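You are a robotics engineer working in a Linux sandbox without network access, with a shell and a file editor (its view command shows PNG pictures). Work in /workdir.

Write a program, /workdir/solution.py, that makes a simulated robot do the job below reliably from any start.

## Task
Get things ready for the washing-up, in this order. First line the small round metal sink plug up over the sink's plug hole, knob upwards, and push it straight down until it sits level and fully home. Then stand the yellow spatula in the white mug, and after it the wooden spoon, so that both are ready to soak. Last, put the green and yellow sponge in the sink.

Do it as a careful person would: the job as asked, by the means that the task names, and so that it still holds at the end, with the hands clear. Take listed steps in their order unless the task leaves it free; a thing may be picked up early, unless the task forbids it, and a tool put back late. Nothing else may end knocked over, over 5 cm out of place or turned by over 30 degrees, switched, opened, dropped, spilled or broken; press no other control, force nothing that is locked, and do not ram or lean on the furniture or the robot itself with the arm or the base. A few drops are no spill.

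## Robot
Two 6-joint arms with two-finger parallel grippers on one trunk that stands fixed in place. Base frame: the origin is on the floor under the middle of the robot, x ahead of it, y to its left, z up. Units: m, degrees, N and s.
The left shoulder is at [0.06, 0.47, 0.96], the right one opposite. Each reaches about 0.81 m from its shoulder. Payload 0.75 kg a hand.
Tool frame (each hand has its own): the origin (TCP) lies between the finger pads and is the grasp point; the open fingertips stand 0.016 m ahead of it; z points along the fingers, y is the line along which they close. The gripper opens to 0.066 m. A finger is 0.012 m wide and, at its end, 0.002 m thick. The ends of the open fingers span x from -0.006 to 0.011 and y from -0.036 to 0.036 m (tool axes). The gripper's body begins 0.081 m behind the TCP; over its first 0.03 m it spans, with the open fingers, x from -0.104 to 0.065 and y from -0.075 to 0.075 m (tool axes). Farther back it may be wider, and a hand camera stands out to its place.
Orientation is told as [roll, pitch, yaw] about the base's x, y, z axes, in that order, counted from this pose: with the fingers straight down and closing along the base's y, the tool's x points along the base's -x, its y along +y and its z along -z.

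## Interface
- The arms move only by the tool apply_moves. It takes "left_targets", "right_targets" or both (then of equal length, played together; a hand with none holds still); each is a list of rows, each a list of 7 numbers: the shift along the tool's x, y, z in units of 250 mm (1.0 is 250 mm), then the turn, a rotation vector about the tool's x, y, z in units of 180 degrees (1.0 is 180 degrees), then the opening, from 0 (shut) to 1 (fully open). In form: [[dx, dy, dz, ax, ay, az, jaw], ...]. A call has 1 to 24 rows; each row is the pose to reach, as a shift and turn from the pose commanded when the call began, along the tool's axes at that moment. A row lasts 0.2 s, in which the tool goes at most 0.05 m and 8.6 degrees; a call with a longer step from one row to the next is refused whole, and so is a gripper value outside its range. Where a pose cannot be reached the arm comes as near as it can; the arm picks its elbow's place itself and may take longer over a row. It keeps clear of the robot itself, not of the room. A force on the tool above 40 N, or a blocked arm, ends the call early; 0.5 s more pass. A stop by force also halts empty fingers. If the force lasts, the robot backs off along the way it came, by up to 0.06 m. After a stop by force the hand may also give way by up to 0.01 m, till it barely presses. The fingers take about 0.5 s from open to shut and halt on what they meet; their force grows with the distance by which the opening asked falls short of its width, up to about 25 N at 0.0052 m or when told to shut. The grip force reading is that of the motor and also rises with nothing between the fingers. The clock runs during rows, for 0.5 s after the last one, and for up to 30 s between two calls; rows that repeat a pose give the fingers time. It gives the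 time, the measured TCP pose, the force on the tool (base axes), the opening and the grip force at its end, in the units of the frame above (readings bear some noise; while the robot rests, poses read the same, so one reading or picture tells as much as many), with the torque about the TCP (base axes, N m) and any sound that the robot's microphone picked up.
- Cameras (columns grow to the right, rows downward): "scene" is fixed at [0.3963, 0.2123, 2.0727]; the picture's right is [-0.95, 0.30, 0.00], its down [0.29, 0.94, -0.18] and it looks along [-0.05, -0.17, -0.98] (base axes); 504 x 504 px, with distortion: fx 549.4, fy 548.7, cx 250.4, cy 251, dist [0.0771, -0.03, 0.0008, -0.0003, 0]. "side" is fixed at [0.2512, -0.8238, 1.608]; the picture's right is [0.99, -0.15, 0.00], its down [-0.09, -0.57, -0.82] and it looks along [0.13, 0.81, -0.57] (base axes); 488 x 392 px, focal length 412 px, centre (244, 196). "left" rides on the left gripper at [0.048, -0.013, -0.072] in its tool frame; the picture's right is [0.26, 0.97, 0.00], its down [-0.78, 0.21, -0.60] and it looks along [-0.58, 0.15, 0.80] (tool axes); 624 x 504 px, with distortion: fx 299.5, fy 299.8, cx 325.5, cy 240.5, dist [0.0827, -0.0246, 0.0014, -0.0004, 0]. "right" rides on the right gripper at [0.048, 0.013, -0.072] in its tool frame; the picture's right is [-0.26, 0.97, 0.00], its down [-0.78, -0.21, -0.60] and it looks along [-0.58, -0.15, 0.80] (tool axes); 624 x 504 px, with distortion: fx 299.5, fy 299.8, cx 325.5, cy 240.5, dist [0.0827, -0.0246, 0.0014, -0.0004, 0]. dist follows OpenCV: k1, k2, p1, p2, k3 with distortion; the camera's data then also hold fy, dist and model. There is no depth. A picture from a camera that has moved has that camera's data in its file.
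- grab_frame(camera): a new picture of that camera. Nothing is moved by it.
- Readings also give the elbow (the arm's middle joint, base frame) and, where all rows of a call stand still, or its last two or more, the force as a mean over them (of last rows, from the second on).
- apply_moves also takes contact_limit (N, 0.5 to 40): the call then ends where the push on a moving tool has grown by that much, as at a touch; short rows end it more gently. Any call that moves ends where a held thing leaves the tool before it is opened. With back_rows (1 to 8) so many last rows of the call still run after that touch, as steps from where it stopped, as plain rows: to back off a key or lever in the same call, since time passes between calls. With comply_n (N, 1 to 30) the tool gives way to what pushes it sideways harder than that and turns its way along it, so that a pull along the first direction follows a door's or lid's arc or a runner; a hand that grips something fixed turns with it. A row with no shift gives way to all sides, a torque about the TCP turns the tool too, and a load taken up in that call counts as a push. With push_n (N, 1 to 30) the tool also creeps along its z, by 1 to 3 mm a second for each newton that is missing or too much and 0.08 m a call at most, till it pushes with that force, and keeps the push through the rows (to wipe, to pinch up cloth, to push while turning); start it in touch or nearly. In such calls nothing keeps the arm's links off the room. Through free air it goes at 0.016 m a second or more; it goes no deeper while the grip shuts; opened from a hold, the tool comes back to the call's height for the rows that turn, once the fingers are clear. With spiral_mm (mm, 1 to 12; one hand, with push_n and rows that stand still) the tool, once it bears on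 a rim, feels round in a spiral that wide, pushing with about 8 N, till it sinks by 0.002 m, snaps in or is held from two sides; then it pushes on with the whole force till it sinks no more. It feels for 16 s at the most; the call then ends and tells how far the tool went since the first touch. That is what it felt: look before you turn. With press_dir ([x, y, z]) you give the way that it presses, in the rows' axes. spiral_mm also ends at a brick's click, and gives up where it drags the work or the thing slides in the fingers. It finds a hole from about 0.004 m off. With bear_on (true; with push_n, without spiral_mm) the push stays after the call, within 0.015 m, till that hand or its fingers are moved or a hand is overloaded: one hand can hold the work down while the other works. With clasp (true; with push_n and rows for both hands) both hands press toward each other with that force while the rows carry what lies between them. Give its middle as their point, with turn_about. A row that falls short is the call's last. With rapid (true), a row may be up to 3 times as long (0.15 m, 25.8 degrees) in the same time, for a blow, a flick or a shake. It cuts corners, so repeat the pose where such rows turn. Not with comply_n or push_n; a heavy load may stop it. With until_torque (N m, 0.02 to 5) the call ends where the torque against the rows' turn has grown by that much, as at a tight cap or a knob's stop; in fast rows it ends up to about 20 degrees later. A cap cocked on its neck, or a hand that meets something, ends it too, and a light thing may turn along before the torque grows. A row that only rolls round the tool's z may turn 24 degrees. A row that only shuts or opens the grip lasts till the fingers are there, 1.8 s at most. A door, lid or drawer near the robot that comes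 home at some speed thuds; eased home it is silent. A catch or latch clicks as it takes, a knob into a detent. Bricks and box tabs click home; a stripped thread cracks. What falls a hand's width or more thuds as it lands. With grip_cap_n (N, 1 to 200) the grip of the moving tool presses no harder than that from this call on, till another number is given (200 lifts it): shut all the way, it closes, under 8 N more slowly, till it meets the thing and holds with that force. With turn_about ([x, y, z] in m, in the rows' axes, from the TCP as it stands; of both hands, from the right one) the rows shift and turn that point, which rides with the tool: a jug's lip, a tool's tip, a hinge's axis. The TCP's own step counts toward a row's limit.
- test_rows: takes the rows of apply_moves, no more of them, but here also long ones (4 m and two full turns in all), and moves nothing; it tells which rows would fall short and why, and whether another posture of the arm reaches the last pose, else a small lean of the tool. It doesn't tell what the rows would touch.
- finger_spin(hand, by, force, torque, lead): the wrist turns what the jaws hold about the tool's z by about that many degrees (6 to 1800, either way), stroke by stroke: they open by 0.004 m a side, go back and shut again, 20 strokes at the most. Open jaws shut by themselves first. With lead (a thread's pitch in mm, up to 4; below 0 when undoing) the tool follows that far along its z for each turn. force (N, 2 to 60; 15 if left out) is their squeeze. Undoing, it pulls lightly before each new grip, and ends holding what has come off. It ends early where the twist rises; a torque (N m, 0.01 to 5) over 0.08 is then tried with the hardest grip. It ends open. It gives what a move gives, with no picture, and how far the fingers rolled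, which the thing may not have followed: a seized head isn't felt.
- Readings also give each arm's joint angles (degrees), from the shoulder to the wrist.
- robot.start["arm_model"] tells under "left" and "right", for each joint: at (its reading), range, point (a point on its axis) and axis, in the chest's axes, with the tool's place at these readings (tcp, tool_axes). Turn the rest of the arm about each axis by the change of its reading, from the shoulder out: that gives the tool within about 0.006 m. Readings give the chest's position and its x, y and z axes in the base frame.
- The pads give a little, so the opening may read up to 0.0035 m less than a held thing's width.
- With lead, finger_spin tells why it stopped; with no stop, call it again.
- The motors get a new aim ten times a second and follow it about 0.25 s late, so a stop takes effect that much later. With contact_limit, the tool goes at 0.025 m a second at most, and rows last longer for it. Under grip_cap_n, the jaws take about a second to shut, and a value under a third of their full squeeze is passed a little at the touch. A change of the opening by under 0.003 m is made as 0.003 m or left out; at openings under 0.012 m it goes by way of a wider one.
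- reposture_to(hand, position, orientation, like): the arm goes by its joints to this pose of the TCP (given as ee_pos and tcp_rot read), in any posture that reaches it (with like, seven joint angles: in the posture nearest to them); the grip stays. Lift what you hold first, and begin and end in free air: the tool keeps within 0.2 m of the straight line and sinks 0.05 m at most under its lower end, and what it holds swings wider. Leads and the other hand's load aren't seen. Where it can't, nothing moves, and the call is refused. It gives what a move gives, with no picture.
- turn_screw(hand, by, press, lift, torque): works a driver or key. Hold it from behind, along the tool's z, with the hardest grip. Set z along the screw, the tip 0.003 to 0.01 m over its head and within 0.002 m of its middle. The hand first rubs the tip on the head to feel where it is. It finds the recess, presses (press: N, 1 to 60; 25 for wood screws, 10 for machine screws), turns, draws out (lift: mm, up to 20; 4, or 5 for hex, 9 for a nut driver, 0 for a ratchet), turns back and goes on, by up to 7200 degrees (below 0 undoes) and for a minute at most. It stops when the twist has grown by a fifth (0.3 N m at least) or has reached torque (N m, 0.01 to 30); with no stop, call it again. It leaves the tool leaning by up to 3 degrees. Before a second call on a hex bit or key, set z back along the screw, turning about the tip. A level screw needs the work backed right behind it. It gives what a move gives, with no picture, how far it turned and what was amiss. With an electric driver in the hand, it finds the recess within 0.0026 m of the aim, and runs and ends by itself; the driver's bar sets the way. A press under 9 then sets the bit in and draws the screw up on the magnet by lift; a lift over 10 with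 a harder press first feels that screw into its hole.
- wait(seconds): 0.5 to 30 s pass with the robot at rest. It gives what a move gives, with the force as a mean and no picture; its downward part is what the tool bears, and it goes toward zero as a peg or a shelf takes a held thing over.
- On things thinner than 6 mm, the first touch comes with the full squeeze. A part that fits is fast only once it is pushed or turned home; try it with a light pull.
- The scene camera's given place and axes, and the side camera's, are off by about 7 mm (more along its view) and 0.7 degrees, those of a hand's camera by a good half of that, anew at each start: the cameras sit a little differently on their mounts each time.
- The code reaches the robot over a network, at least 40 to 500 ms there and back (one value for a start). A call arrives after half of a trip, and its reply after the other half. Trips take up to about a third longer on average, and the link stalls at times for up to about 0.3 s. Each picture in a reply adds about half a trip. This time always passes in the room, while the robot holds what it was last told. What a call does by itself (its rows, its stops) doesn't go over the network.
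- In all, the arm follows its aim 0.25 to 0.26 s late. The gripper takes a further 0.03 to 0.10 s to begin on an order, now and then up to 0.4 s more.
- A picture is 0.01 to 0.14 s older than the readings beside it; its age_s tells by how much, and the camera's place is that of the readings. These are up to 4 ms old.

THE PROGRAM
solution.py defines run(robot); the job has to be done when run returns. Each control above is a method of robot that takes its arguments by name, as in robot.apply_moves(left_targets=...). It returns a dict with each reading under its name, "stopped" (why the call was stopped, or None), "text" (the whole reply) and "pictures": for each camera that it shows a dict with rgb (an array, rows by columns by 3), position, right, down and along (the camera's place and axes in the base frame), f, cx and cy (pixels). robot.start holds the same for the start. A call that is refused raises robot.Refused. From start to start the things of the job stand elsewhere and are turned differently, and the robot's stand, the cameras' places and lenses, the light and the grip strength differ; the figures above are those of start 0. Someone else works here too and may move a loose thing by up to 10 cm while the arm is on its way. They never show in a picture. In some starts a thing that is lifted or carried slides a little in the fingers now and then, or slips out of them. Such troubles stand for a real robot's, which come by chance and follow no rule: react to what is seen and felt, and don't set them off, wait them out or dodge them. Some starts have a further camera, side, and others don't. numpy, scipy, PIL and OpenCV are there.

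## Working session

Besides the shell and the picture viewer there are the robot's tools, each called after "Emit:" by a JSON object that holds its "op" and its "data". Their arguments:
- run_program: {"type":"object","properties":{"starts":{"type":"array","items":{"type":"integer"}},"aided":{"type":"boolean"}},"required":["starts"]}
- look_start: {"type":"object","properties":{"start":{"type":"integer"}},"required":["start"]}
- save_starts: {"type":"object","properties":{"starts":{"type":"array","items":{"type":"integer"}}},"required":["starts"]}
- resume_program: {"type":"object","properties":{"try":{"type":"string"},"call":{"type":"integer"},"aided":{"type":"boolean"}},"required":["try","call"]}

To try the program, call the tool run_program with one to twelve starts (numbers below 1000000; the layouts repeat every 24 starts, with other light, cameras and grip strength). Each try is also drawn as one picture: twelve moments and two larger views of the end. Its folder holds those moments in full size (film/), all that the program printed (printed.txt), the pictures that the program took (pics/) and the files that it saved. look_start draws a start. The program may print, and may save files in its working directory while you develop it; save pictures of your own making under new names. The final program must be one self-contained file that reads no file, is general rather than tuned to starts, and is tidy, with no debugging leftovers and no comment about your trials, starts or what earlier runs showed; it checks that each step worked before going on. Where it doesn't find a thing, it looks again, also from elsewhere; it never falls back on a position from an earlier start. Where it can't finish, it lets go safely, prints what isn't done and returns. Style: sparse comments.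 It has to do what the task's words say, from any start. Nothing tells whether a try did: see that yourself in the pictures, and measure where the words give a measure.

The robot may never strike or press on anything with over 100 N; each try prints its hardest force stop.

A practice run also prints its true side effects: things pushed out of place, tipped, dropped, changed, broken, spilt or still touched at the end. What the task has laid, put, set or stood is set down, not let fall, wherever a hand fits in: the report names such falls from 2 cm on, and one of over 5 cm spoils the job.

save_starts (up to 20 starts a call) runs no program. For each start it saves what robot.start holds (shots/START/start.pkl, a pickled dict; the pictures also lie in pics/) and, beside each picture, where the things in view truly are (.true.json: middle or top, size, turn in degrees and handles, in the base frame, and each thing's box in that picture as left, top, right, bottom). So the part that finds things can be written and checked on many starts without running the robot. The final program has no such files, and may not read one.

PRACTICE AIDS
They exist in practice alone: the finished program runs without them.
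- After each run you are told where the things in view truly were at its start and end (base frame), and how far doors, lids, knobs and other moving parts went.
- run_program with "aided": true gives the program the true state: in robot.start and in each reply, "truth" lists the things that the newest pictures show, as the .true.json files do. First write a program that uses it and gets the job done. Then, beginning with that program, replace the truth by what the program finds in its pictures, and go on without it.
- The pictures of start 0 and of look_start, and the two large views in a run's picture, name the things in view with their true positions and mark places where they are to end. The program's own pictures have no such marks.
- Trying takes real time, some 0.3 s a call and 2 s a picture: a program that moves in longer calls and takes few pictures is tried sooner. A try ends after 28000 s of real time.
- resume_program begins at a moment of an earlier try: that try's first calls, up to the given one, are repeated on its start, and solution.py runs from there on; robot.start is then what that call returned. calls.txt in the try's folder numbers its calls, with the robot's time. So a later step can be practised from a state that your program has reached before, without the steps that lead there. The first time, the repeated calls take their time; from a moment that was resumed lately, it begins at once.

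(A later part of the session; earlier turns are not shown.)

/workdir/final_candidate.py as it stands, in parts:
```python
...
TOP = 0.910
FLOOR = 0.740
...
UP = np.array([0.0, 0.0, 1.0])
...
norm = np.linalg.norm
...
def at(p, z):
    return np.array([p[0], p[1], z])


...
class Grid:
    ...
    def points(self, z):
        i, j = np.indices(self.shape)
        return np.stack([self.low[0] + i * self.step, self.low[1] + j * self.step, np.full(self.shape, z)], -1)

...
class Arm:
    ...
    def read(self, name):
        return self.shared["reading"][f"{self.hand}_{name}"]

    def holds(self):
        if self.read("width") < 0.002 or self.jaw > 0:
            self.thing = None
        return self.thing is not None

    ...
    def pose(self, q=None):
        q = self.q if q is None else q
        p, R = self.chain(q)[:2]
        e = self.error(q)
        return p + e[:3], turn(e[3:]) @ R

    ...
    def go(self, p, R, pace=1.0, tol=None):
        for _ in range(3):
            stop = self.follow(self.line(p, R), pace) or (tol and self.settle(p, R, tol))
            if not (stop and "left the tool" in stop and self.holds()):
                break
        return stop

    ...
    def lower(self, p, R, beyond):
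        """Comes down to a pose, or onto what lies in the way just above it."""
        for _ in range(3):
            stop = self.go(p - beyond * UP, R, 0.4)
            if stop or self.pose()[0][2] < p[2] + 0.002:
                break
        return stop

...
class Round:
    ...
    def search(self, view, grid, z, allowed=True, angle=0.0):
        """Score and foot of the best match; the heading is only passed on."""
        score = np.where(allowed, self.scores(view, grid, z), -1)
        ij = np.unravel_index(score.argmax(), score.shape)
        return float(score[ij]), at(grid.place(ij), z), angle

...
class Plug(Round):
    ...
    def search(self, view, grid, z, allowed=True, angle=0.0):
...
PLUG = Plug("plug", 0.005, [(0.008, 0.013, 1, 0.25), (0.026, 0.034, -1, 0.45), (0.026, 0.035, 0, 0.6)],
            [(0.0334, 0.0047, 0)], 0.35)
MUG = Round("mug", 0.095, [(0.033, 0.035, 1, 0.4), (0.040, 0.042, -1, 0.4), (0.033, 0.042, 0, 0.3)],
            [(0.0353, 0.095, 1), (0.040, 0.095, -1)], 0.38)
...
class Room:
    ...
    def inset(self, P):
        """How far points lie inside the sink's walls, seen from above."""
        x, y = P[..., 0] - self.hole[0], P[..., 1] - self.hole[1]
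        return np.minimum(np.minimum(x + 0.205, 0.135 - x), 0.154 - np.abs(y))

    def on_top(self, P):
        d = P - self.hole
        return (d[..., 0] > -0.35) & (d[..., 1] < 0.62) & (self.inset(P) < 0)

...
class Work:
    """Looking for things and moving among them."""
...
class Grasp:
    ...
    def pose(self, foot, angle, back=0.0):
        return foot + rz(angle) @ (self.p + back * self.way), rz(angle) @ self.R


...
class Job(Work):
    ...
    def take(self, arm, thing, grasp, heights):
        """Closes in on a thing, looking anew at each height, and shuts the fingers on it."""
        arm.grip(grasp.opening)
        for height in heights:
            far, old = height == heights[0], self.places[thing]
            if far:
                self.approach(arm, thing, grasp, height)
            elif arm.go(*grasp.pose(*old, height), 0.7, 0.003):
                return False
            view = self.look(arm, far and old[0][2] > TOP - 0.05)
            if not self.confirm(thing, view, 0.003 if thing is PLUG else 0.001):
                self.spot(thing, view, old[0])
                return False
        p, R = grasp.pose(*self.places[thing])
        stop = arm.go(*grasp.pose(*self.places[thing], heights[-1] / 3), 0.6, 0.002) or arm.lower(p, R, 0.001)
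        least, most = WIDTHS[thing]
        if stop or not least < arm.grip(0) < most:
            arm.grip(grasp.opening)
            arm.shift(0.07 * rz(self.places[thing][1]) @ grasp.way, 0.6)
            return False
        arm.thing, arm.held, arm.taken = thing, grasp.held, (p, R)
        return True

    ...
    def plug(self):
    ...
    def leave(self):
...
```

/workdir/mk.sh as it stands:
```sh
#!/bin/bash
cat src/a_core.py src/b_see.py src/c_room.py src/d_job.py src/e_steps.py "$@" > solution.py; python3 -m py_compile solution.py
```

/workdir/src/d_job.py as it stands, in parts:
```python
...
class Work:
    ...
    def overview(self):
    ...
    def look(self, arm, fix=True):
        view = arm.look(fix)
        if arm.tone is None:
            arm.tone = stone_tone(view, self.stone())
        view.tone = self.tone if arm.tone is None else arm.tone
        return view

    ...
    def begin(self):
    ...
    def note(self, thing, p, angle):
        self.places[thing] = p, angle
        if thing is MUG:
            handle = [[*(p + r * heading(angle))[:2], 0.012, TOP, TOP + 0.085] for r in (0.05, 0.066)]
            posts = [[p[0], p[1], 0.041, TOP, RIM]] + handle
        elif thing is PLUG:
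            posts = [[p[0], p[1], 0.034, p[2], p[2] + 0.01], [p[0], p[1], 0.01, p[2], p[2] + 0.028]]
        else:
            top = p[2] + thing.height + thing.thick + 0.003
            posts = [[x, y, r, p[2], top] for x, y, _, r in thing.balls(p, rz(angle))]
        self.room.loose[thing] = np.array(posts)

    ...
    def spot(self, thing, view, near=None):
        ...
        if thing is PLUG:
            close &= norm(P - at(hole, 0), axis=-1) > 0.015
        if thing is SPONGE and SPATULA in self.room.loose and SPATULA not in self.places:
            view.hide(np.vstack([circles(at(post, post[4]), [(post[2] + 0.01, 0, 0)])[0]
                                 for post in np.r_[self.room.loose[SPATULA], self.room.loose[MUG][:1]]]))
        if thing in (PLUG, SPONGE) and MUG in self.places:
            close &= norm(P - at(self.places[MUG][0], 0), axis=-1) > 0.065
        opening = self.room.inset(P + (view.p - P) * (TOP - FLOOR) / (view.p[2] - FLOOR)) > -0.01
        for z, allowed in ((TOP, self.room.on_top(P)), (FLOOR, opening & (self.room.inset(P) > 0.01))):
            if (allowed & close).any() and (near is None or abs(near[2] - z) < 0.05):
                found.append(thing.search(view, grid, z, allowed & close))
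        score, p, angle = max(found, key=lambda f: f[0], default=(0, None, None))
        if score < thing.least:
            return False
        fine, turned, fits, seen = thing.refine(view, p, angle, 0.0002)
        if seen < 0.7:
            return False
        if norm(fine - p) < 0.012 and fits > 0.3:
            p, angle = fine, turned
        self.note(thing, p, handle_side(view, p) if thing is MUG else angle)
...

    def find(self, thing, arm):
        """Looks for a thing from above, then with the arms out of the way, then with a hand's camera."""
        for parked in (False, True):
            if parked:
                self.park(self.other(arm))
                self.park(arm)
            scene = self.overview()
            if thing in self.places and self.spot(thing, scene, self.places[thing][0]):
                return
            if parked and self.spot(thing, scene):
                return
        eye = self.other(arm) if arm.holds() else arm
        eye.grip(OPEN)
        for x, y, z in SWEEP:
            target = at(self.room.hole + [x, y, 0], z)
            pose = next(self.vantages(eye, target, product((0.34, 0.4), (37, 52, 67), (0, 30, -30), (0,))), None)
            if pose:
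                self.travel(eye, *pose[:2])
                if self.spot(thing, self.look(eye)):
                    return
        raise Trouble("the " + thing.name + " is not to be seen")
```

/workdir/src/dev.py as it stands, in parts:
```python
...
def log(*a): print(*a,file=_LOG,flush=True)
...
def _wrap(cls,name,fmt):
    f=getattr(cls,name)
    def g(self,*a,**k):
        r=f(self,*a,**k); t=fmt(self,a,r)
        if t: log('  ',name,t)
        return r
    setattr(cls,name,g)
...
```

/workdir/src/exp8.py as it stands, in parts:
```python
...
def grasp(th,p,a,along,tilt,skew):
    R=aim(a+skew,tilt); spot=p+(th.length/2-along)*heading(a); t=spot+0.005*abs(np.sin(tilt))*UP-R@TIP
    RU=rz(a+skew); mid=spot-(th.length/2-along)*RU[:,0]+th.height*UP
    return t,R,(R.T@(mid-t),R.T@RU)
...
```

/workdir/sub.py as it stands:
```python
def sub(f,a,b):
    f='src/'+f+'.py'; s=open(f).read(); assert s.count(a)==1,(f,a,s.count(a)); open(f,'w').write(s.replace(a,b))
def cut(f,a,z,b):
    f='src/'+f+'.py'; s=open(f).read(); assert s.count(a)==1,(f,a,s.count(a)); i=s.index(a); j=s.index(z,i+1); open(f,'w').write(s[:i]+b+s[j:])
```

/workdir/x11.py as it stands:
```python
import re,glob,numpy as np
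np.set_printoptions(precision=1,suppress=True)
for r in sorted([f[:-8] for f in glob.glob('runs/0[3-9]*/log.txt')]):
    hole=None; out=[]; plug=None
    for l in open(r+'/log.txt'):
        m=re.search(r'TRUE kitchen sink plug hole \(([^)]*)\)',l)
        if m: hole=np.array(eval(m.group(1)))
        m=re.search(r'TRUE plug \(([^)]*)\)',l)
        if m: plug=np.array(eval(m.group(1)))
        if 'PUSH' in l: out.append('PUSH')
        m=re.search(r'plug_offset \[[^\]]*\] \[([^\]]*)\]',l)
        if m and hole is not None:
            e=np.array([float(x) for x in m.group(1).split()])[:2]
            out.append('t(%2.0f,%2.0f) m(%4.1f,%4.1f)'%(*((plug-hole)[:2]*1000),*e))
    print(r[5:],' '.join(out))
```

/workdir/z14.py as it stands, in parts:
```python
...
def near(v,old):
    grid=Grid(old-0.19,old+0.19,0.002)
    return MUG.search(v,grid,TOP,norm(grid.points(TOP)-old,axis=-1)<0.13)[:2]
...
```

```bash
cd /workdir && cat > e4.py <<'EOF'
from sub import *
sub('d_job','''        if thing is PLUG:
            close &= norm(P - at(hole, 0), axis=-1) > 0.015
''','')
cut('d_job','''        for z, allowed in ((TOP, self.room.on_top(P)), (FLOOR, opening''','''        score, p, angle = max(found''','''        floor = opening & (self.room.inset(P) > 0.01)
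        # The empty plug hole looks somewhat like the plug.
        drain = (thing is PLUG) & (norm(P - at(hole, 0), axis=-1) < 0.015)
        for z, allowed, doubt in ((TOP, self.room.on_top(P), 0), (FLOOR, floor & ~drain, 0), (FLOOR, drain, 0.08)):
            if (allowed & close).any() and (near is None or abs(near[2] - z) < 0.05):
                score, p, angle = thing.search(view, grid, z, allowed & close)
                found.append((score - doubt, p, angle))
''')
sub('d_job','''    def find(self, thing, arm):''','''    def mug_moved(self):
        """Whether the mug, though perhaps half hidden, is seen away from where it stood."""
        if MUG not in self.places:
            return False
        old, angle = self.places[MUG]
        grid = Grid(old - 0.19, old + 0.19, MUG.step)
        score, p, _ = MUG.search(self.overview(), grid, TOP, norm(grid.points(TOP) - old, axis=-1) < 0.13)
        moved = score > 0.32 and norm(p - old) > 0.015
        if moved:
            self.note(MUG, p, angle)
        return moved

    def find(self, thing, arm):''')
sub('e_steps','''            view = self.look(arm, far and old[0][2] > TOP - 0.05)
            if not self.confirm''','''            on_top = old[0][2] > TOP - 0.05
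            view = self.look(arm, far and on_top)
            if on_top and self.mug_moved():
                if not far:
                    arm.go(*grasp.pose(*old, 0.07), 0.6)
                return False
            if not self.confirm''')
sub('a_core','''        """Comes down to a pose, or onto what lies in the way just above it."""
        for _ in range(3):
            stop = self.go(p - beyond * UP, R, 0.4)
            if stop or self.pose()[0][2] < p[2] + 0.002:
                break
        return stop''','''        """Comes down to a pose, or onto what lies in the way above it."""
        for _ in range(3):
            stop = self.go(p - beyond * UP, R, 0.4)
            gap = self.pose()[0][2] - p[2]
            stop = stop or ("blocked" if gap > 0.008 else None)
            if stop or gap < 0.002:
                break
        return stop''')
EOF
python3 e4.py && sed -n '/def spot/,/def confirm/p' src/d_job.py
cat >> src/dev.py <<'EOF'
_wrap(Work,'mug_moved',lambda s,a,r:'=> MUG MOVED' if r else '')
_wrap(Arm,'lower',lambda s,a,r:'gap %.1f %s'%((s.pose()[0][2]-a[0][2])*1000,r))
EOF
cat > src/exp17.py <<'EOF'

_seat=Job.seat; _N=[]
def _seat2(self,arm):
    r=_seat(self,arm)
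    if r and not _N:
        _N.append(1); self.places[PLUG]=(self.room.hole+[-0.3,0.1,0.17],0.0); log('PRETEND LOST'); return False
    return r
Job.seat=_seat2
def run(robot):
    job=Job(robot); job.begin(); job.plug(); job.leave(); print('ok')
EOF
./mk.sh src/dev.py src/exp17.py; awk 'length>120' src/[a-e]_*.py
```

```text
    def spot(self, thing, view, near=None):
        """Looks for a thing in one view, round a place or anywhere on the worktop and in the sink."""
        hole, span = self.room.hole, thing.length / 2 + 0.02
        if near is None:
            grid = Grid(hole + [-0.36 - span, -0.55, 0], hole + [0.25, 0.62 + span, 0], thing.step)
        else:
            grid = Grid(near - 0.14 - span, near + 0.14 + span, thing.step)
        P, found = grid.points(0), []
        close = np.ones(grid.shape, bool) if near is None else norm(P - at(near, 0), axis=-1) < 0.14
        if thing is SPONGE and SPATULA in self.room.loose and SPATULA not in self.places:
            view.hide(np.vstack([circles(at(post, post[4]), [(post[2] + 0.01, 0, 0)])[0]
                                 for post in np.r_[self.room.loose[SPATULA], self.room.loose[MUG][:1]]]))
        if thing in (PLUG, SPONGE) and MUG in self.places:
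            close &= norm(P - at(self.places[MUG][0], 0), axis=-1) > 0.065
        opening = self.room.inset(P + (view.p - P) * (TOP - FLOOR) / (view.p[2] - FLOOR)) > -0.01
        floor = opening & (self.room.inset(P) > 0.01)
        # The empty plug hole looks somewhat like the plug.
        drain = (thing is PLUG) & (norm(P - at(hole, 0), axis=-1) < 0.015)
        for z, allowed, doubt in ((TOP, self.room.on_top(P), 0), (FLOOR, floor & ~drain, 0), (FLOOR, drain, 0.08)):
            if (allowed & close).any() and (near is None or abs(near[2] - z) < 0.05):
                score, p, angle = thing.search(view, grid, z, allowed & close)
                found.append((score - doubt, p, angle))
        score, p, angle = max(found, key=lambda f: f[0], default=(0, None, None))
        if score < thing.least:
            return False
        fine, turned, fits, seen = thing.refine(view, p, angle, 0.0002)
        if seen < 0.7:
            return False
        if norm(fine - p) < 0.012 and fits > 0.3:
            p, angle = fine, turned
        self.note(thing, p, handle_side(view, p) if thing is MUG else angle)
        return True

    def confirm(self, thing, view, slack=0.001):
```

Emit:
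{"op": "run_program", "data": {"starts": [109,111,112], "aided": true}}

```text
start 109: the program ran to its end; ended at 128 s after 86 calls; force stops 0; side effects: none; picture: runs/052_start109/film.png
truly, at the start (base frame, m): plug middle [0.365, -0.081, 0.923], turned 166.0 degrees; kitchen sink plug hole top [0.673, -0.21, 0.74], turned -90.0 degrees; spatula middle [0.427, 0.357, 0.913], turned -173.0 degrees; mug middle [0.55, 0.208, 0.957], turned 90.0 degrees; wooden spoon middle [0.44, 0.146, 0.918], turned 79.0 degrees; sponge middle [0.386, -0.278, 0.927]; sink bowl inside top [0.643, -0.21, 0.74], turned -90.0 degrees
truly, at the end (base frame, m): plug middle [0.672, -0.209, 0.753], turned 133.0 degrees; kitchen sink plug hole top [0.673, -0.21, 0.74], turned -90.0 degrees; spatula middle [0.427, 0.357, 0.913], turned -173.0 degrees; mug middle [0.55, 0.208, 0.957], turned 90.0 degrees; wooden spoon middle [0.44, 0.146, 0.918], turned 79.0 degrees; sponge middle [0.386, -0.278, 0.927]; sink bowl inside top [0.643, -0.21, 0.74], turned -90.0 degrees; milk pan middle [0.464, -0.832, 1.007], turned 160.0 degrees
truly, parts that move: kettle switch turns from 0 (shut) to 14 (open) degrees: 0 at the start, 0 to 0 on the way, 0 at the end; top kitchen unit drawer slides from 0 (shut) to 475 (open) mm: 0 at the start, 0 to 0 on the way, 0 at the end; tap spout turns from 0 (shut) to 60 (open) degrees: 0 at the start, 0 to 0 on the way, 0 at the end; tap lever turns from 0 (shut) to 40 (open) degrees: 0 at the start, 0 to 0 on the way, 0 at the end; second kitchen unit drawer slides from 0 (shut) to 475 (open) mm: 0 at the start, 0 to 0 on the way, 0 at the end; kitchen unit sink cupboard door turns from 0 (shut) to 94 (open) degrees: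 0 at the start, 0 to 0 on the way, 0 at the end
ok

start 111: the program ran to its end; ended at 163 s after 119 calls; force stops 0; side effects: none; picture: runs/052_start111/film.png
truly, at the start (base frame, m): plug middle [0.261, -0.098, 0.923], turned -93.0 degrees; kitchen sink plug hole top [0.573, -0.21, 0.74], turned -90.0 degrees; spatula middle [0.433, 0.278, 0.913], turned -55.0 degrees; mug middle [0.414, 0.08, 0.957], turned 169.0 degrees; wooden spoon middle [0.28, 0.15, 0.918], turned -90.0 degrees; sponge middle [0.267, -0.205, 0.926]; sink bowl inside top [0.543, -0.21, 0.74], turned -90.0 degrees; kettle lid middle [0.621, 0.265, 1.125], turned to -0.0 degrees (shut 0.0, open 82.0); kettle switch middle [0.523, 0.213, 0.948], turned to 0.0 degrees (shut 0.0, open 14.0); tap spout middle [0.7, -0.21, 1.182], turned to 0.0 degrees (shut 0.0, open 60.0); kettle middle [0.62, 0.237, 1.024], turned -90.0 degrees
truly, at the end (base frame, m): plug middle [0.573, -0.211, 0.753], turned -118.0 degrees; kitchen sink plug hole top [0.573, -0.21, 0.74], turned -90.0 degrees; spatula middle [0.433, 0.278, 0.913], turned -55.0 degrees; mug middle [0.414, 0.08, 0.957], turned 169.0 degrees; wooden spoon middle [0.28, 0.15, 0.918], turned -90.0 degrees; sponge middle [0.267, -0.205, 0.926]; sink bowl inside top [0.543, -0.21, 0.74], turned -90.0 degrees; milk pan middle [0.364, -0.832, 1.007], turned 160.0 degrees
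truly, parts that move: kettle lid turns from 0 (shut) to 82 (open) degrees: -0 at the start, -0 to -0 on the way, -0 at the end; kettle switch turns from 0 (shut) to 14 (open) degrees: 0 at the start, 0 to 0 on the way, 0 at the end; tap spout turns from 0 (shut) to 60 (open) degrees: 0 at the start, 0 to 0 on the way, 0 at the end; top kitchen unit drawer slides from 0 (shut) to 475 (open) mm: 0 at the start, 0 to 0 on the way, 0 at the end; tap lever turns from 0 (shut) to 40 (open) degrees: 0 at the start, 0 to 0 on the way, 0 at the end; second kitchen unit drawer slides from 0 (shut) to 475 (open) mm: 0 at the start, 0 to 0 on the way, 0 at the end; kitchen unit sink cupboard door turns from 0 (shut) to 94 (open) degrees: 0 at the start, 0 to 0 on the way, 0 at the end
ok

start 112: the program ran to its end; ended at 198 s after 132 calls; force stops 0; side effects: none; picture: runs/052_start112/film.png
truly, at the start (base frame, m): plug middle [0.321, -0.029, 0.923], turned 117.0 degrees; kitchen sink plug hole top [0.623, -0.11, 0.74], turned -90.0 degrees; spatula middle [0.421, 0.286, 0.913], turned 87.0 degrees; mug middle [0.52, 0.254, 0.957], turned 82.0 degrees; wooden spoon middle [0.301, 0.234, 0.918], turned -89.0 degrees; sponge middle [0.326, -0.227, 0.926]; sink bowl inside top [0.593, -0.11, 0.74], turned -90.0 degrees; milk pan middle [0.414, -0.732, 1.007], turned 160.0 degrees; kettle switch middle [0.573, 0.313, 0.948], turned to 0.0 degrees (shut 0.0, open 14.0); kettle lid middle [0.671, 0.365, 1.125], turned to -0.0 degrees (shut 0.0, open 82.0); kettle middle [0.67, 0.337, 1.024], turned -90.0 degrees
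truly, at the end (base frame, m): plug middle [0.621, -0.109, 0.753], turned 71.0 degrees; kitchen sink plug hole top [0.623, -0.11, 0.74], turned -90.0 degrees; spatula middle [0.421, 0.286, 0.913], turned 87.0 degrees; mug middle [0.52, 0.254, 0.957], turned 82.0 degrees; wooden spoon middle [0.301, 0.234, 0.918], turned -89.0 degrees; sponge middle [0.326, -0.227, 0.926]; sink bowl inside top [0.593, -0.11, 0.74], turned -90.0 degrees; milk pan middle [0.414, -0.732, 1.007], turned 160.0 degrees; kettle switch middle [0.573, 0.313, 0.948], turned to 0.0 degrees (shut 0.0, open 14.0)
truly, parts that move: kettle switch turns from 0 (shut) to 14 (open) degrees: 0 at the start, 0 to 0 on the way, 0 at the end; kettle lid turns from 0 (shut) to 82 (open) degrees: -0 at the start, -0 to -0 on the way, -0 at the end; top kitchen unit drawer slides from 0 (shut) to 475 (open) mm: 0 at the start, 0 to 0 on the way, 0 at the end; tap spout turns from 0 (shut) to 60 (open) degrees: 0 at the start, 0 to 0 on the way, 0 at the end; tap lever turns from 0 (shut) to 40 (open) degrees: 0 at the start, 0 to 0 on the way, 0 at the end; second kitchen unit drawer slides from 0 (shut) to 475 (open) mm: 0 at the start, 0 to 0 on the way, 0 at the end; kitchen unit sink cupboard door turns from 0 (shut) to 94 (open) degrees: 0 at the start, 0 to 0 on the way, 0 at the end
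ok
```

```bash
cd /workdir && for s in 109 111 112; do echo == $s; awk '/PRETEND/{f=1} f' runs/052_start$s/log.txt | grep -E "PRETEND|search plug 0|spot|choose|pick|seat|confirm|plug_offset|lower|STOP" | cut -c1-100 | tr -s ' ' | tr '\n' ';' | cut -c1-1500; echo; done
```

```text
== 109
PRETEND LOST; search plug 0.18 [ 0.4493 -0.0411 0.91 ] 0; spot => FAILED; search plug 0.15 [ 0.4485 -0.0425 0.91 ] 0; spot => FAILED; search plug 0.22 [0.6954 0.2446 0.91 ] 0; search plug 0.25 [ 0.5073 -0.3213 0.74 ] 0; search plug 0.49 [ 0.6732 -0.2101 0.74 ] 0; spot => True; choose plug cost 0.0 p [-0.002 -0.0008 0.0311] tilt 30 yaw 23 open 0.056; search plug 0.56 [ 0.6755 -0.2107 0.74 ] 0; confirm => True; search plug 0.50 [ 0.6703 -0.2113 0.7493] 0; confirm => True; lower gap -1.6 None; pick => True; lower gap -1.4 None; plug_offset [ 0.6708 -0.2114 0.7433] [-3.3 1.3 0. ]; lower gap -1.4 None; plug_offset [ 0.671 -0.2114 0.7431] [-2.5 1.5 0. ]; seat => True; plug_offset [ 0.6701 -0.2117 0.7441] [0.1 1.9 0. ];

== 111
PRETEND LOST; search plug 0.24 [ 0.3523 -0.0355 0.91 ] 0; spot => FAILED; search plug 0.24 [ 0.3523 -0.0355 0.91 ] 0; spot => FAILED; search plug 0.26 [ 0.3528 -0.3714 0.91 ] 0; search plug 0.27 [ 0.5842 -0.2798 0.74 ] 0; search plug 0.66 [ 0.5756 -0.2071 0.74 ] 0; spot => True; choose plug cost 0.0 p [0.0007 0.0004 0.0314] tilt 12 yaw 27 open 0.056; search plug 0.53 [ 0.5799 -0.2036 0.74 ] 0; confirm => True; search plug 0.57 [ 0.5782 -0.2066 0.7477] 0; confirm => True; lower gap 1.2 None; pick => True; lower gap 2.6 None; plug_offset [ 0.5785 -0.2063 0.7461] [2. 2.3 0. ]; lower gap 2.0 None; plug_offset [ 0.5785 -0.2065 0.746 ] [1.9 2.6 0. ]; lower gap 1.9 None; plug_offset [ 0.5784 -0.2066 0.7463] [ 0.5 -0.2 0. ]; seat => True; plug_offset [ 0.5778 -0.2066 0.7478] [-1.4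 -0.7 0. ];

== 112
PRETEND LOST; search plug 0.24 [0.3189 0.1445 0.91 ] 0; spot => FAILED; search plug 0.25 [0.3189 0.1445 0.91 ] 0; spot => FAILED; search plug 0.23 [0.6768 0.3699 0.91 ] 0; search plug 0.34 [ 0.6365 -0.092 0.74 ] 0; search plug 0.49 [ 0.639 -0.0935 0.74 ] 0; spot => True; choose plug cost 0.0 p [-0.0022 -0.0014 0.031 ] tilt 33 yaw 33 open 0.056; search plug 0.53 [ 0.6373 -0.094 0.74 ] 0; confirm => True; search plug 0.45 [ 0.6385 -0.0925 0.7406] 0; confirm => True; lower gap -1.0 None; STOP right 125.0 stopped in row 6 (right hand): the held thing left the tool; the commanded pose i; pick => FAILED; search plug 0.16 [ 0.6752 -0.2121 0.74 ] 0; search plug 0.02 [ 0.6393 -0.0698 0.74 ] 0; spot => FAILED; search plug 0.38 [ 0.6365 -0.0931 0.74 ] 0; search plug 0.47 [ 0.6364 -0.0913 0.74 ] 0; spot => True; choose plug cost 0.0 p [-0.0022 -0.0014 0.031 ] tilt 33 yaw 33 open 0.056; search plug 0.53 [ 0.6344 -0.0934 0.74 ] 0; confirm => True; search plug 0.42 [ 0.636 -0.0916 0.7406] 0; confirm => True; lower gap -0.3 None; pick => True; STOP right 150.0 stopped in row 4 (right hand): the held thing left the tool; the commanded pose i; seat => FAILED; search plug 0.13 [ 0.6243 -0.2128 0.74 ] 0; search plug 0.32 [ 0.6412 -0.0877 0.74 ] 0; spot => FAILED; search plug 0.48 [ 0.5811 -0.0379 0.74 ] 0; search plug 0.35 [ 0.6464 -0.0925 0.74 ] 0; spot => True; choose plug cost 1.5 p [-0.0009 -0.0025 0.031 ] tilt 33 yaw 69 open 0.056; search plug 0.54 [ 0.5813 -0.0413 0.74 ] 0; confirm => True
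```

```bash
cd /workdir && cat > src/exp18.py <<'EOF'

_mm=Work.mug_moved; _M=[]
def _mm2(self):
    if self.left.pose()[0][2]<0.985 and not _M:
        _M.append(1); p,a=self.places[MUG]; self.note(MUG,p+[0.03,0.05,0],a); log('PRETEND MOVED')
    return _mm(self)
Work.mug_moved=_mm2
EOF
./mk.sh src/dev.py src/exp18.py
```

```text
(no output)
```

Emit:
{"op": "run_program", "data": {"starts": [120,123,132,135,139], "aided": true}}

```text
start 120: the program ran to its end; ended at 278 s after 190 calls; force stops 0; side effects: none; picture: runs/053_start120/film.png
truly, at the start (base frame, m): plug middle [0.339, -0.052, 0.925], turned 3.0 degrees; kitchen sink plug hole top [0.623, -0.21, 0.74], turned -90.0 degrees; spatula middle [0.4, 0.268, 0.913], turned -90.0 degrees; mug middle [0.5, 0.264, 0.957], turned 60.0 degrees; wooden spoon middle [0.33, 0.15, 0.918], turned -90.0 degrees; sponge middle [0.318, -0.344, 0.927]; sink bowl inside top [0.593, -0.21, 0.74], turned -90.0 degrees; kettle lid middle [0.671, 0.265, 1.125], turned to -0.0 degrees (shut 0.0, open 82.0); kettle switch middle [0.573, 0.213, 0.948], turned to 0.0 degrees (shut 0.0, open 14.0)
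truly, at the end (base frame, m): plug middle [0.625, -0.211, 0.753], turned -26.0 degrees; kitchen sink plug hole top [0.623, -0.21, 0.74], turned -90.0 degrees; spatula middle [0.526, 0.246, 1.011], turned -4.0 degrees; mug middle [0.5, 0.264, 0.957], turned 60.0 degrees; wooden spoon middle [0.447, 0.252, 1.063], turned -5.0 degrees; sponge middle [0.503, -0.145, 0.756]; sink bowl inside top [0.593, -0.21, 0.74], turned -90.0 degrees; milk pan middle [0.414, -0.832, 1.007], turned 160.0 degrees
truly, parts that move: kettle lid turns from 0 (shut) to 82 (open) degrees: -0 at the start, -0 to -0 on the way, -0 at the end; kettle switch turns from 0 (shut) to 14 (open) degrees: 0 at the start, 0 to 0 on the way, 0 at the end; top kitchen unit drawer slides from 0 (shut) to 475 (open) mm: 0 at the start, 0 to 0 on the way, 0 at the end; tap spout turns from 0 (shut) to 60 (open) degrees: 0 at the start, 0 to 0 on the way, 0 at the end; tap lever turns from 0 (shut) to 40 (open) degrees: 0 at the start, 0 to 0 on the way, 0 at the end; second kitchen unit drawer slides from 0 (shut) to 475 (open) mm: 0 at the start, 0 to 0 on the way, 0 at the end; kitchen unit sink cupboard door turns from 0 (shut) to 94 (open) degrees: 0 at the start, 0 to 0 on the way, 0 at the end; wall cupboard light button slides from 0 (shut) to 2 (open) mm: -0 at the start, -0 to -0 on the way, -0 at the end
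All done.

start 123: the program ran to its end; ended at 366 s after 255 calls; force stops 0; side effects: none; picture: runs/053_start123/film.png
truly, at the start (base frame, m): plug middle [0.261, -0.051, 0.923], turned -78.0 degrees; kitchen sink plug hole top [0.573, -0.21, 0.74], turned -90.0 degrees; spatula middle [0.351, 0.293, 0.913], turned 95.0 degrees; mug middle [0.45, 0.208, 0.957], turned 90.0 degrees; wooden spoon middle [0.261, 0.155, 0.918], turned 91.0 degrees; sponge middle [0.263, -0.38, 0.926]; sink bowl inside top [0.543, -0.21, 0.74], turned -90.0 degrees; kettle switch middle [0.523, 0.213, 0.948], turned to 0.0 degrees (shut 0.0, open 14.0); kettle lid middle [0.621, 0.265, 1.125], turned to -0.0 degrees (shut 0.0, open 82.0); kettle middle [0.62, 0.237, 1.024], turned -90.0 degrees
truly, at the end (base frame, m): plug middle [0.571, -0.212, 0.753], turned -118.0 degrees; kitchen sink plug hole top [0.573, -0.21, 0.74], turned -90.0 degrees; spatula middle [0.483, 0.18, 1.013], turned -17.0 degrees; mug middle [0.45, 0.208, 0.957], turned 90.0 degrees; wooden spoon middle [0.403, 0.198, 1.061], turned -10.0 degrees; sponge middle [0.473, -0.146, 0.756]; sink bowl inside top [0.543, -0.21, 0.74], turned -90.0 degrees; milk pan middle [0.364, -0.832, 1.007], turned 160.0 degrees
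truly, parts that move: kettle switch turns from 0 (shut) to 14 (open) degrees: 0 at the start, 0 to 0 on the way, 0 at the end; kettle lid turns from 0 (shut) to 82 (open) degrees: -0 at the start, -0 to -0 on the way, -0 at the end; top kitchen unit drawer slides from 0 (shut) to 475 (open) mm: 0 at the start, 0 to 0 on the way, 0 at the end; tap spout turns from 0 (shut) to 60 (open) degrees: 0 at the start, 0 to 0 on the way, 0 at the end; tap lever turns from 0 (shut) to 40 (open) degrees: 0 at the start, 0 to 0 on the way, 0 at the end; second kitchen unit drawer slides from 0 (shut) to 475 (open) mm: 0 at the start, 0 to 0 on the way, 0 at the end; kitchen unit sink cupboard door turns from 0 (shut) to 94 (open) degrees: 0 at the start, 0 to 0 on the way, 0 at the end
All done.

start 132: the program ran to its end; ended at 396 s after 265 calls; force stops 0; side effects: none; picture: runs/053_start132/film.png
truly, at the start (base frame, m): plug middle [0.323, -0.152, 0.923], turned -105.0 degrees; kitchen sink plug hole top [0.623, -0.211, 0.74], turned -90.0 degrees; spatula middle [0.4, 0.267, 0.913], turned -90.0 degrees; mug middle [0.456, 0.081, 0.957], turned -152.0 degrees; wooden spoon middle [0.321, 0.123, 0.918], turned 83.0 degrees; sponge middle [0.334, -0.281, 0.926]; sink bowl inside top [0.593, -0.211, 0.74], turned -90.0 degrees; kettle lid middle [0.671, 0.264, 1.125], turned to -0.0 degrees (shut 0.0, open 82.0); kettle switch middle [0.573, 0.212, 0.948], turned to 0.0 degrees (shut 0.0, open 14.0)
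truly, at the end (base frame, m): plug middle [0.622, -0.211, 0.753], turned -112.0 degrees; kitchen sink plug hole top [0.623, -0.211, 0.74], turned -90.0 degrees; spatula middle [0.505, 0.079, 1.011], turned -18.0 degrees; mug middle [0.456, 0.081, 0.957], turned -152.0 degrees; wooden spoon middle [0.429, 0.102, 1.063], turned -18.0 degrees; sponge middle [0.503, -0.169, 0.756]; sink bowl inside top [0.593, -0.211, 0.74], turned -90.0 degrees; milk pan middle [0.414, -0.832, 1.007], turned 160.0 degrees
truly, parts that move: kettle lid turns from 0 (shut) to 82 (open) degrees: -0 at the start, -0 to -0 on the way, -0 at the end; kettle switch turns from 0 (shut) to 14 (open) degrees: 0 at the start, 0 to 0 on the way, 0 at the end; top kitchen unit drawer slides from 0 (shut) to 475 (open) mm: 0 at the start, 0 to 0 on the way, 0 at the end; tap spout turns from 0 (shut) to 60 (open) degrees: 0 at the start, 0 to 0 on the way, 0 at the end; tap lever turns from 0 (shut) to 40 (open) degrees: 0 at the start, 0 to 0 on the way, 0 at the end; second kitchen unit drawer slides from 0 (shut) to 475 (open) mm: 0 at the start, 0 to 0 on the way, 0 at the end; kitchen unit sink cupboard door turns from 0 (shut) to 94 (open) degrees: 0 at the start, 0 to 0 on the way, 0 at the end
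All done.

start 135: the program ran to its end; ended at 476 s after 248 calls; force stops 0; side effects: none; picture: runs/053_start135/film.png
truly, at the start (base frame, m): plug middle [0.261, -0.098, 0.923], turned -93.0 degrees; kitchen sink plug hole top [0.573, -0.211, 0.74], turned -90.0 degrees; spatula middle [0.433, 0.278, 0.913], turned -55.0 degrees; mug middle [0.414, 0.08, 0.957], turned 169.0 degrees; wooden spoon middle [0.28, 0.15, 0.918], turned -90.0 degrees; sponge middle [0.267, -0.205, 0.926]; sink bowl inside top [0.543, -0.211, 0.74], turned -90.0 degrees; kettle lid middle [0.621, 0.264, 1.125], turned to -0.0 degrees (shut 0.0, open 82.0); kettle switch middle [0.523, 0.212, 0.948], turned to 0.0 degrees (shut 0.0, open 14.0); kettle middle [0.62, 0.236, 1.024], turned -90.0 degrees; tap spout middle [0.7, -0.211, 1.182], turned to 0.0 degrees (shut 0.0, open 60.0)
truly, at the end (base frame, m): plug middle [0.574, -0.211, 0.753], turned -121.0 degrees; kitchen sink plug hole top [0.573, -0.211, 0.74], turned -90.0 degrees; spatula middle [0.465, 0.064, 1.012], turned -23.0 degrees; mug middle [0.414, 0.08, 0.957], turned 169.0 degrees; wooden spoon middle [0.389, 0.092, 1.062], turned -21.0 degrees; sponge middle [0.467, -0.141, 0.756]; sink bowl inside top [0.543, -0.211, 0.74], turned -90.0 degrees; milk pan middle [0.364, -0.832, 1.007], turned 160.0 degrees
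truly, parts that move: kettle lid turns from 0 (shut) to 82 (open) degrees: -0 at the start, -0 to -0 on the way, -0 at the end; kettle switch turns from 0 (shut) to 14 (open) degrees: 0 at the start, 0 to 0 on the way, 0 at the end; tap spout turns from 0 (shut) to 60 (open) degrees: 0 at the start, 0 to 0 on the way, 0 at the end; top kitchen unit drawer slides from 0 (shut) to 475 (open) mm: 0 at the start, 0 to 0 on the way, 0 at the end; tap lever turns from 0 (shut) to 40 (open) degrees: 0 at the start, 0 to 0 on the way, 0 at the end; second kitchen unit drawer slides from 0 (shut) to 475 (open) mm: 0 at the start, 0 to 0 on the way, 0 at the end; kitchen unit sink cupboard door turns from 0 (shut) to 94 (open) degrees: 0 at the start, 0 to 0 on the way, 0 at the end; third kitchen unit drawer slides from 0 (shut) to 475 (open) mm: 0 at the start, 0 to 0 on the way, 0 at the end
All done.

start 139: the program ran to its end; ended at 313 s after 206 calls; force stops 0; side effects: none; picture: runs/053_start139/film.png
truly, at the start (base frame, m): plug middle [0.391, -0.117, 0.925], turned -180.0 degrees; kitchen sink plug hole top [0.673, -0.16, 0.74], turned -90.0 degrees; spatula middle [0.45, 0.318, 0.913], turned -90.0 degrees; mug middle [0.546, 0.303, 0.957], turned -173.0 degrees; wooden spoon middle [0.383, 0.145, 0.918], turned -93.0 degrees; sponge middle [0.379, -0.307, 0.93]; sink bowl inside top [0.643, -0.16, 0.74], turned -90.0 degrees; milk pan middle [0.464, -0.782, 1.007], turned 160.0 degrees; kettle switch middle [0.623, 0.263, 0.948], turned to 0.0 degrees (shut 0.0, open 14.0)
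truly, at the end (base frame, m): plug middle [0.675, -0.159, 0.753], turned 162.0 degrees; kitchen sink plug hole top [0.673, -0.16, 0.74], turned -90.0 degrees; spatula middle [0.596, 0.367, 1.012], turned 13.0 degrees; mug middle [0.544, 0.359, 0.957], turned -177.0 degrees; wooden spoon middle [0.516, 0.354, 1.062], turned 4.0 degrees; sponge middle [0.579, -0.094, 0.756]; sink bowl inside top [0.643, -0.16, 0.74], turned -90.0 degrees; milk pan middle [0.464, -0.782, 1.007], turned 160.0 degrees
truly, parts that move: kettle switch turns from 0 (shut) to 14 (open) degrees: 0 at the start, 0 to 0 on the way, 0 at the end; top kitchen unit drawer slides from 0 (shut) to 475 (open) mm: 0 at the start, 0 to 0 on the way, 0 at the end; tap spout turns from 0 (shut) to 60 (open) degrees: 0 at the start, 0 to 0 on the way, 0 at the end; tap lever turns from 0 (shut) to 40 (open) degrees: 0 at the start, 0 to 0 on the way, 0 at the end; second kitchen unit drawer slides from 0 (shut) to 475 (open) mm: 0 at the start, 0 to 0 on the way, 0 at the end; kitchen unit sink cupboard door turns from 0 (shut) to 94 (open) degrees: 0 at the start, 0 to 0 on the way, 0 at the end; kettle lid turns from 0 (shut) to 82 (open) degrees: -0 at the start, -0 to -0 on the way, -0 at the end
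All done.
```

```bash
cd /workdir && for s in 120 123 132 135 139; do echo == $s; grep -E "PRETEND|MUG MOVED|TRUE mug|  (pick|seat|insert|stands) |confirm => FAILED|STOP|blocked" runs/053_start$s/log.txt | sed -E 's/stopped in row.*left the tool.*/slip/' | cut -c1-60 | tr -s ' ' | tr '\n' ';' | cut -c1-900; echo; done; grep -h "lower gap" runs/05[23]*/log.txt | awk '{print $3}' | sort -n | sed -n '1p;$p'
```

```text
== 120
 TRUE mug (0.5, 0.264, 0.957) 60.0 0; pick => True; seat => True;PRETEND MOVED; mug_moved => MUG MOVED; pick => FAILED; pick => True; insert => True; stands => True; pick => True; insert => True; stands => True; pick => True;

== 123
 TRUE mug (0.45, 0.208, 0.957) 90.0 0; pick => True; seat => True; pick => True; seat => True; pick => True; seat => True;PRETEND MOVED; mug_moved => MUG MOVED; pick => FAILED; pick => True; insert => True; stands => True; pick => True; insert => True; stands => True; pick => True;

== 132
 TRUE mug (0.456, 0.081, 0.957) -152.0 0; STOP right 61.5 slip; pick => FAILED; pick => FAILED; pick => True; seat => True;PRETEND MOVED; mug_moved => MUG MOVED; pick => FAILED; pick => True; insert => True; stands => True; STOP left 273.4 slip; pick => FAILED; pick => True; insert => True; stands => True; pick => True;

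== 135
 TRUE mug (0.414, 0.08, 0.957) 169.0 0; pick => True; seat => True;PRETEND MOVED; mug_moved => MUG MOVED; pick => FAILED; pick => True; insert => True; stands => True; STOP left 299.4 slip; pick => FAILED; pick => True; insert => True; stands => True; pick => FAILED; pick => True;

== 139
 TRUE mug (0.546, 0.303, 0.957) -173.0 0; pick => True; seat => True; TRUE mug (0.544, 0.359, 0.957) -177.0 0; mug_moved => MUG MOVED; pick => FAILED;PRETEND MOVED; mug_moved => MUG MOVED; pick => FAILED; pick => True; insert => True; stands => True; pick => True; insert => True; stands => True; pick => True;

-3.2
3.0
```

```bash
cd /workdir && grep -B9 "pick => FAILED" runs/053_start132/log.txt | sed -n 12,21p | cut -c1-150; echo ....; grep -B8 "pick => FAILED" runs/053_start135/log.txt | tail -9 | cut -c1-150; python3 x11.py | grep -E "^053_start(123|132)"
```

```text
   search plug 0.54 [ 0.3274 -0.146   0.9115] 0
   refine plug [ 0.3277 -0.1455  0.9104] 0 fits 0.93 seen 1.00
   confirm => True
    mv r 76.9 n 2 to [ 0.3248 -0.1499  0.9621] err [1.2 0.5 1.3] 0.3 q [ 50   1 110   1  52   3] F [0 0 6] w 0.0557 
    mv r 78.4 n 1 to [ 0.3265 -0.145   0.94  ] err [-1.1  0.7 -0.8] 0.3 q [ 50   3 111   1  48   4] F [1 0 7] w 0.0557 
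   lower gap -1.8 None
   grip right (0,) -> 0.0 force 25.1
   grip right (0.056,) -> 0.0558 force 0.0
    mv r 82.9 n 4 to [ 0.3137 -0.1608  1.0046] err [ 1.3  0.8 -0.3] 0.5 q [ 50  -4 107   1  59   3] F [ 1  2 -9] w 0.0558 
   pick => FAILED
....
   refine sponge [ 0.2545 -0.2128  0.91  ] 80 fits 0.00 seen 0.82
   refine sponge [ 0.2521 -0.2127  0.91  ] 87 fits 0.20 seen 0.77
   confirm => True
    mv r 418.1 n 2 to [ 0.2306 -0.2509  0.9467] err [-0.4  1.3  0.4] 0.4 q [ 62 -23 138 -14  43  26] F [ 4 12  0] w 0.0659 
    mv r 419.9 n 1 to [ 0.2311 -0.2517  0.9327] err [ 0.1  0.5 -0.5] 0.4 q [ 62 -21 140 -14  40  26] F [-2  0  8] w 0.0659 
   lower gap -1.5 None
   grip right (0,) -> 0.0 force 21.8
    mv r 425.8 n 4 to [ 0.2305 -0.2518  1.0037] err [-0.9  0.8  3. ] 0.4 q [ 62 -27 130 -12  56  23] F [ 2  4 -9] w 0.066 
   pick => FAILED
053_start123 t(-2, 0) m(-3.1, 0.5) PUSH t(-3, 0) m(-4.2,-0.4) t(-3,-3) m(-2.4,-2.1) PUSH t(-1,-2) m(-3.6,-1.8) t(-4,-1) m(-3.8,-0.1) t( 0,-1) m( 2.1, 0.5) t(-1,-2) m(-0.2,-1.4) PUSH t(-2,-2) m(-3.7,-1.8)
053_start132 t(-2,-1) m(-3.7,-2.9) t(-1,-1) m(-2.9,-3.2) t( 0, 0) m( 0.9, 0.2) PUSH t(-1, 0) m(-0.2,-1.6)
```

```bash
cd /workdir && grep -n -E "TRUE plug|grip right \(0,|pick =>|\| " runs/053_start132/log.txt | head -14 | cut -c1-130; echo; grep -n -E "TRUE sponge|grip right \(0,|pick =>|\| " runs/053_start135/log.txt | tail -9 | cut -c1-130; echo; grep -l -E "grip (right|left) \(0,\) -> 0.0 " runs/03[6-9]*/log.txt runs/04*/log.txt runs/05*/log.txt | tr '\n' ' '
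```

```text
3:      TRUE plug (0.323, -0.152, 0.923) -105.0 0
75:   grip right (0,) -> 0.0194 force 33.3
76:      | stopped in row 6 (right hand): the held thing left the tool; the commanded pose is now the measured one
79:   pick => FAILED
80:      TRUE plug (0.326, -0.152, 0.923) -92.0 0
110:   grip right (0,) -> 0.0 force 25.1
113:   pick => FAILED
114:      TRUE plug (0.317, -0.116, 0.923) -94.0 0
144:   grip right (0,) -> 0.0194 force 32.9
146:   pick => True
151:      TRUE plug (0.563, -0.151, 0.804) -111.0 1
159:      TRUE plug (0.621, -0.212, 0.754) -112.0 0
167:      TRUE plug (0.622, -0.212, 0.753) -112.0 0
175:      TRUE plug (0.623, -0.211, 0.757) -111.0 1

271:      | stopped in row 5 (left hand): the held thing left the tool; the commanded pose is now the measured one
274:   pick => FAILED
313:   pick => True
408:   grip right (0,) -> 0.0 force 21.8
410:   pick => FAILED
411:      TRUE sponge (0.271, -0.204, 0.926) None None
460:   grip right (0,) -> 0.0072 force 19.0
462:   pick => True
470:      TRUE sponge (0.467, -0.141, 0.756) None None

runs/039_start84/log.txt runs/039_start87/log.txt runs/053_start132/log.txt runs/053_start135/log.txt 
```

```bash
cd /workdir && cat > e5.py <<'EOF'
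from sub import *
sub('a_core','''        if self.read("width") < 0.002 or self.jaw > 0:
            self.thing = None
''','''        if self.jaw > 0:
            self.thing = None
        elif self.thing and self.read("width") < 0.002:
            print("The", self.thing.name, "slipped out of the fingers.")
            self.thing = None
''')
EOF
python3 e5.py && ./mk.sh && cp solution.py final_candidate.py && rm -rf src_bak8 && cp -r src src_bak8 && awk 'length>120' solution.py; grep -c -E "PRETEND|_LOG|truth|pickle" solution.py; md5sum solution.py; ls -d runs/*start30* | tr '\n' ' '
```

```text
0
418099743688e6c2bbd227a79c326356  solution.pyls: cannot access 'runs/*start30*': No such file or directory
```

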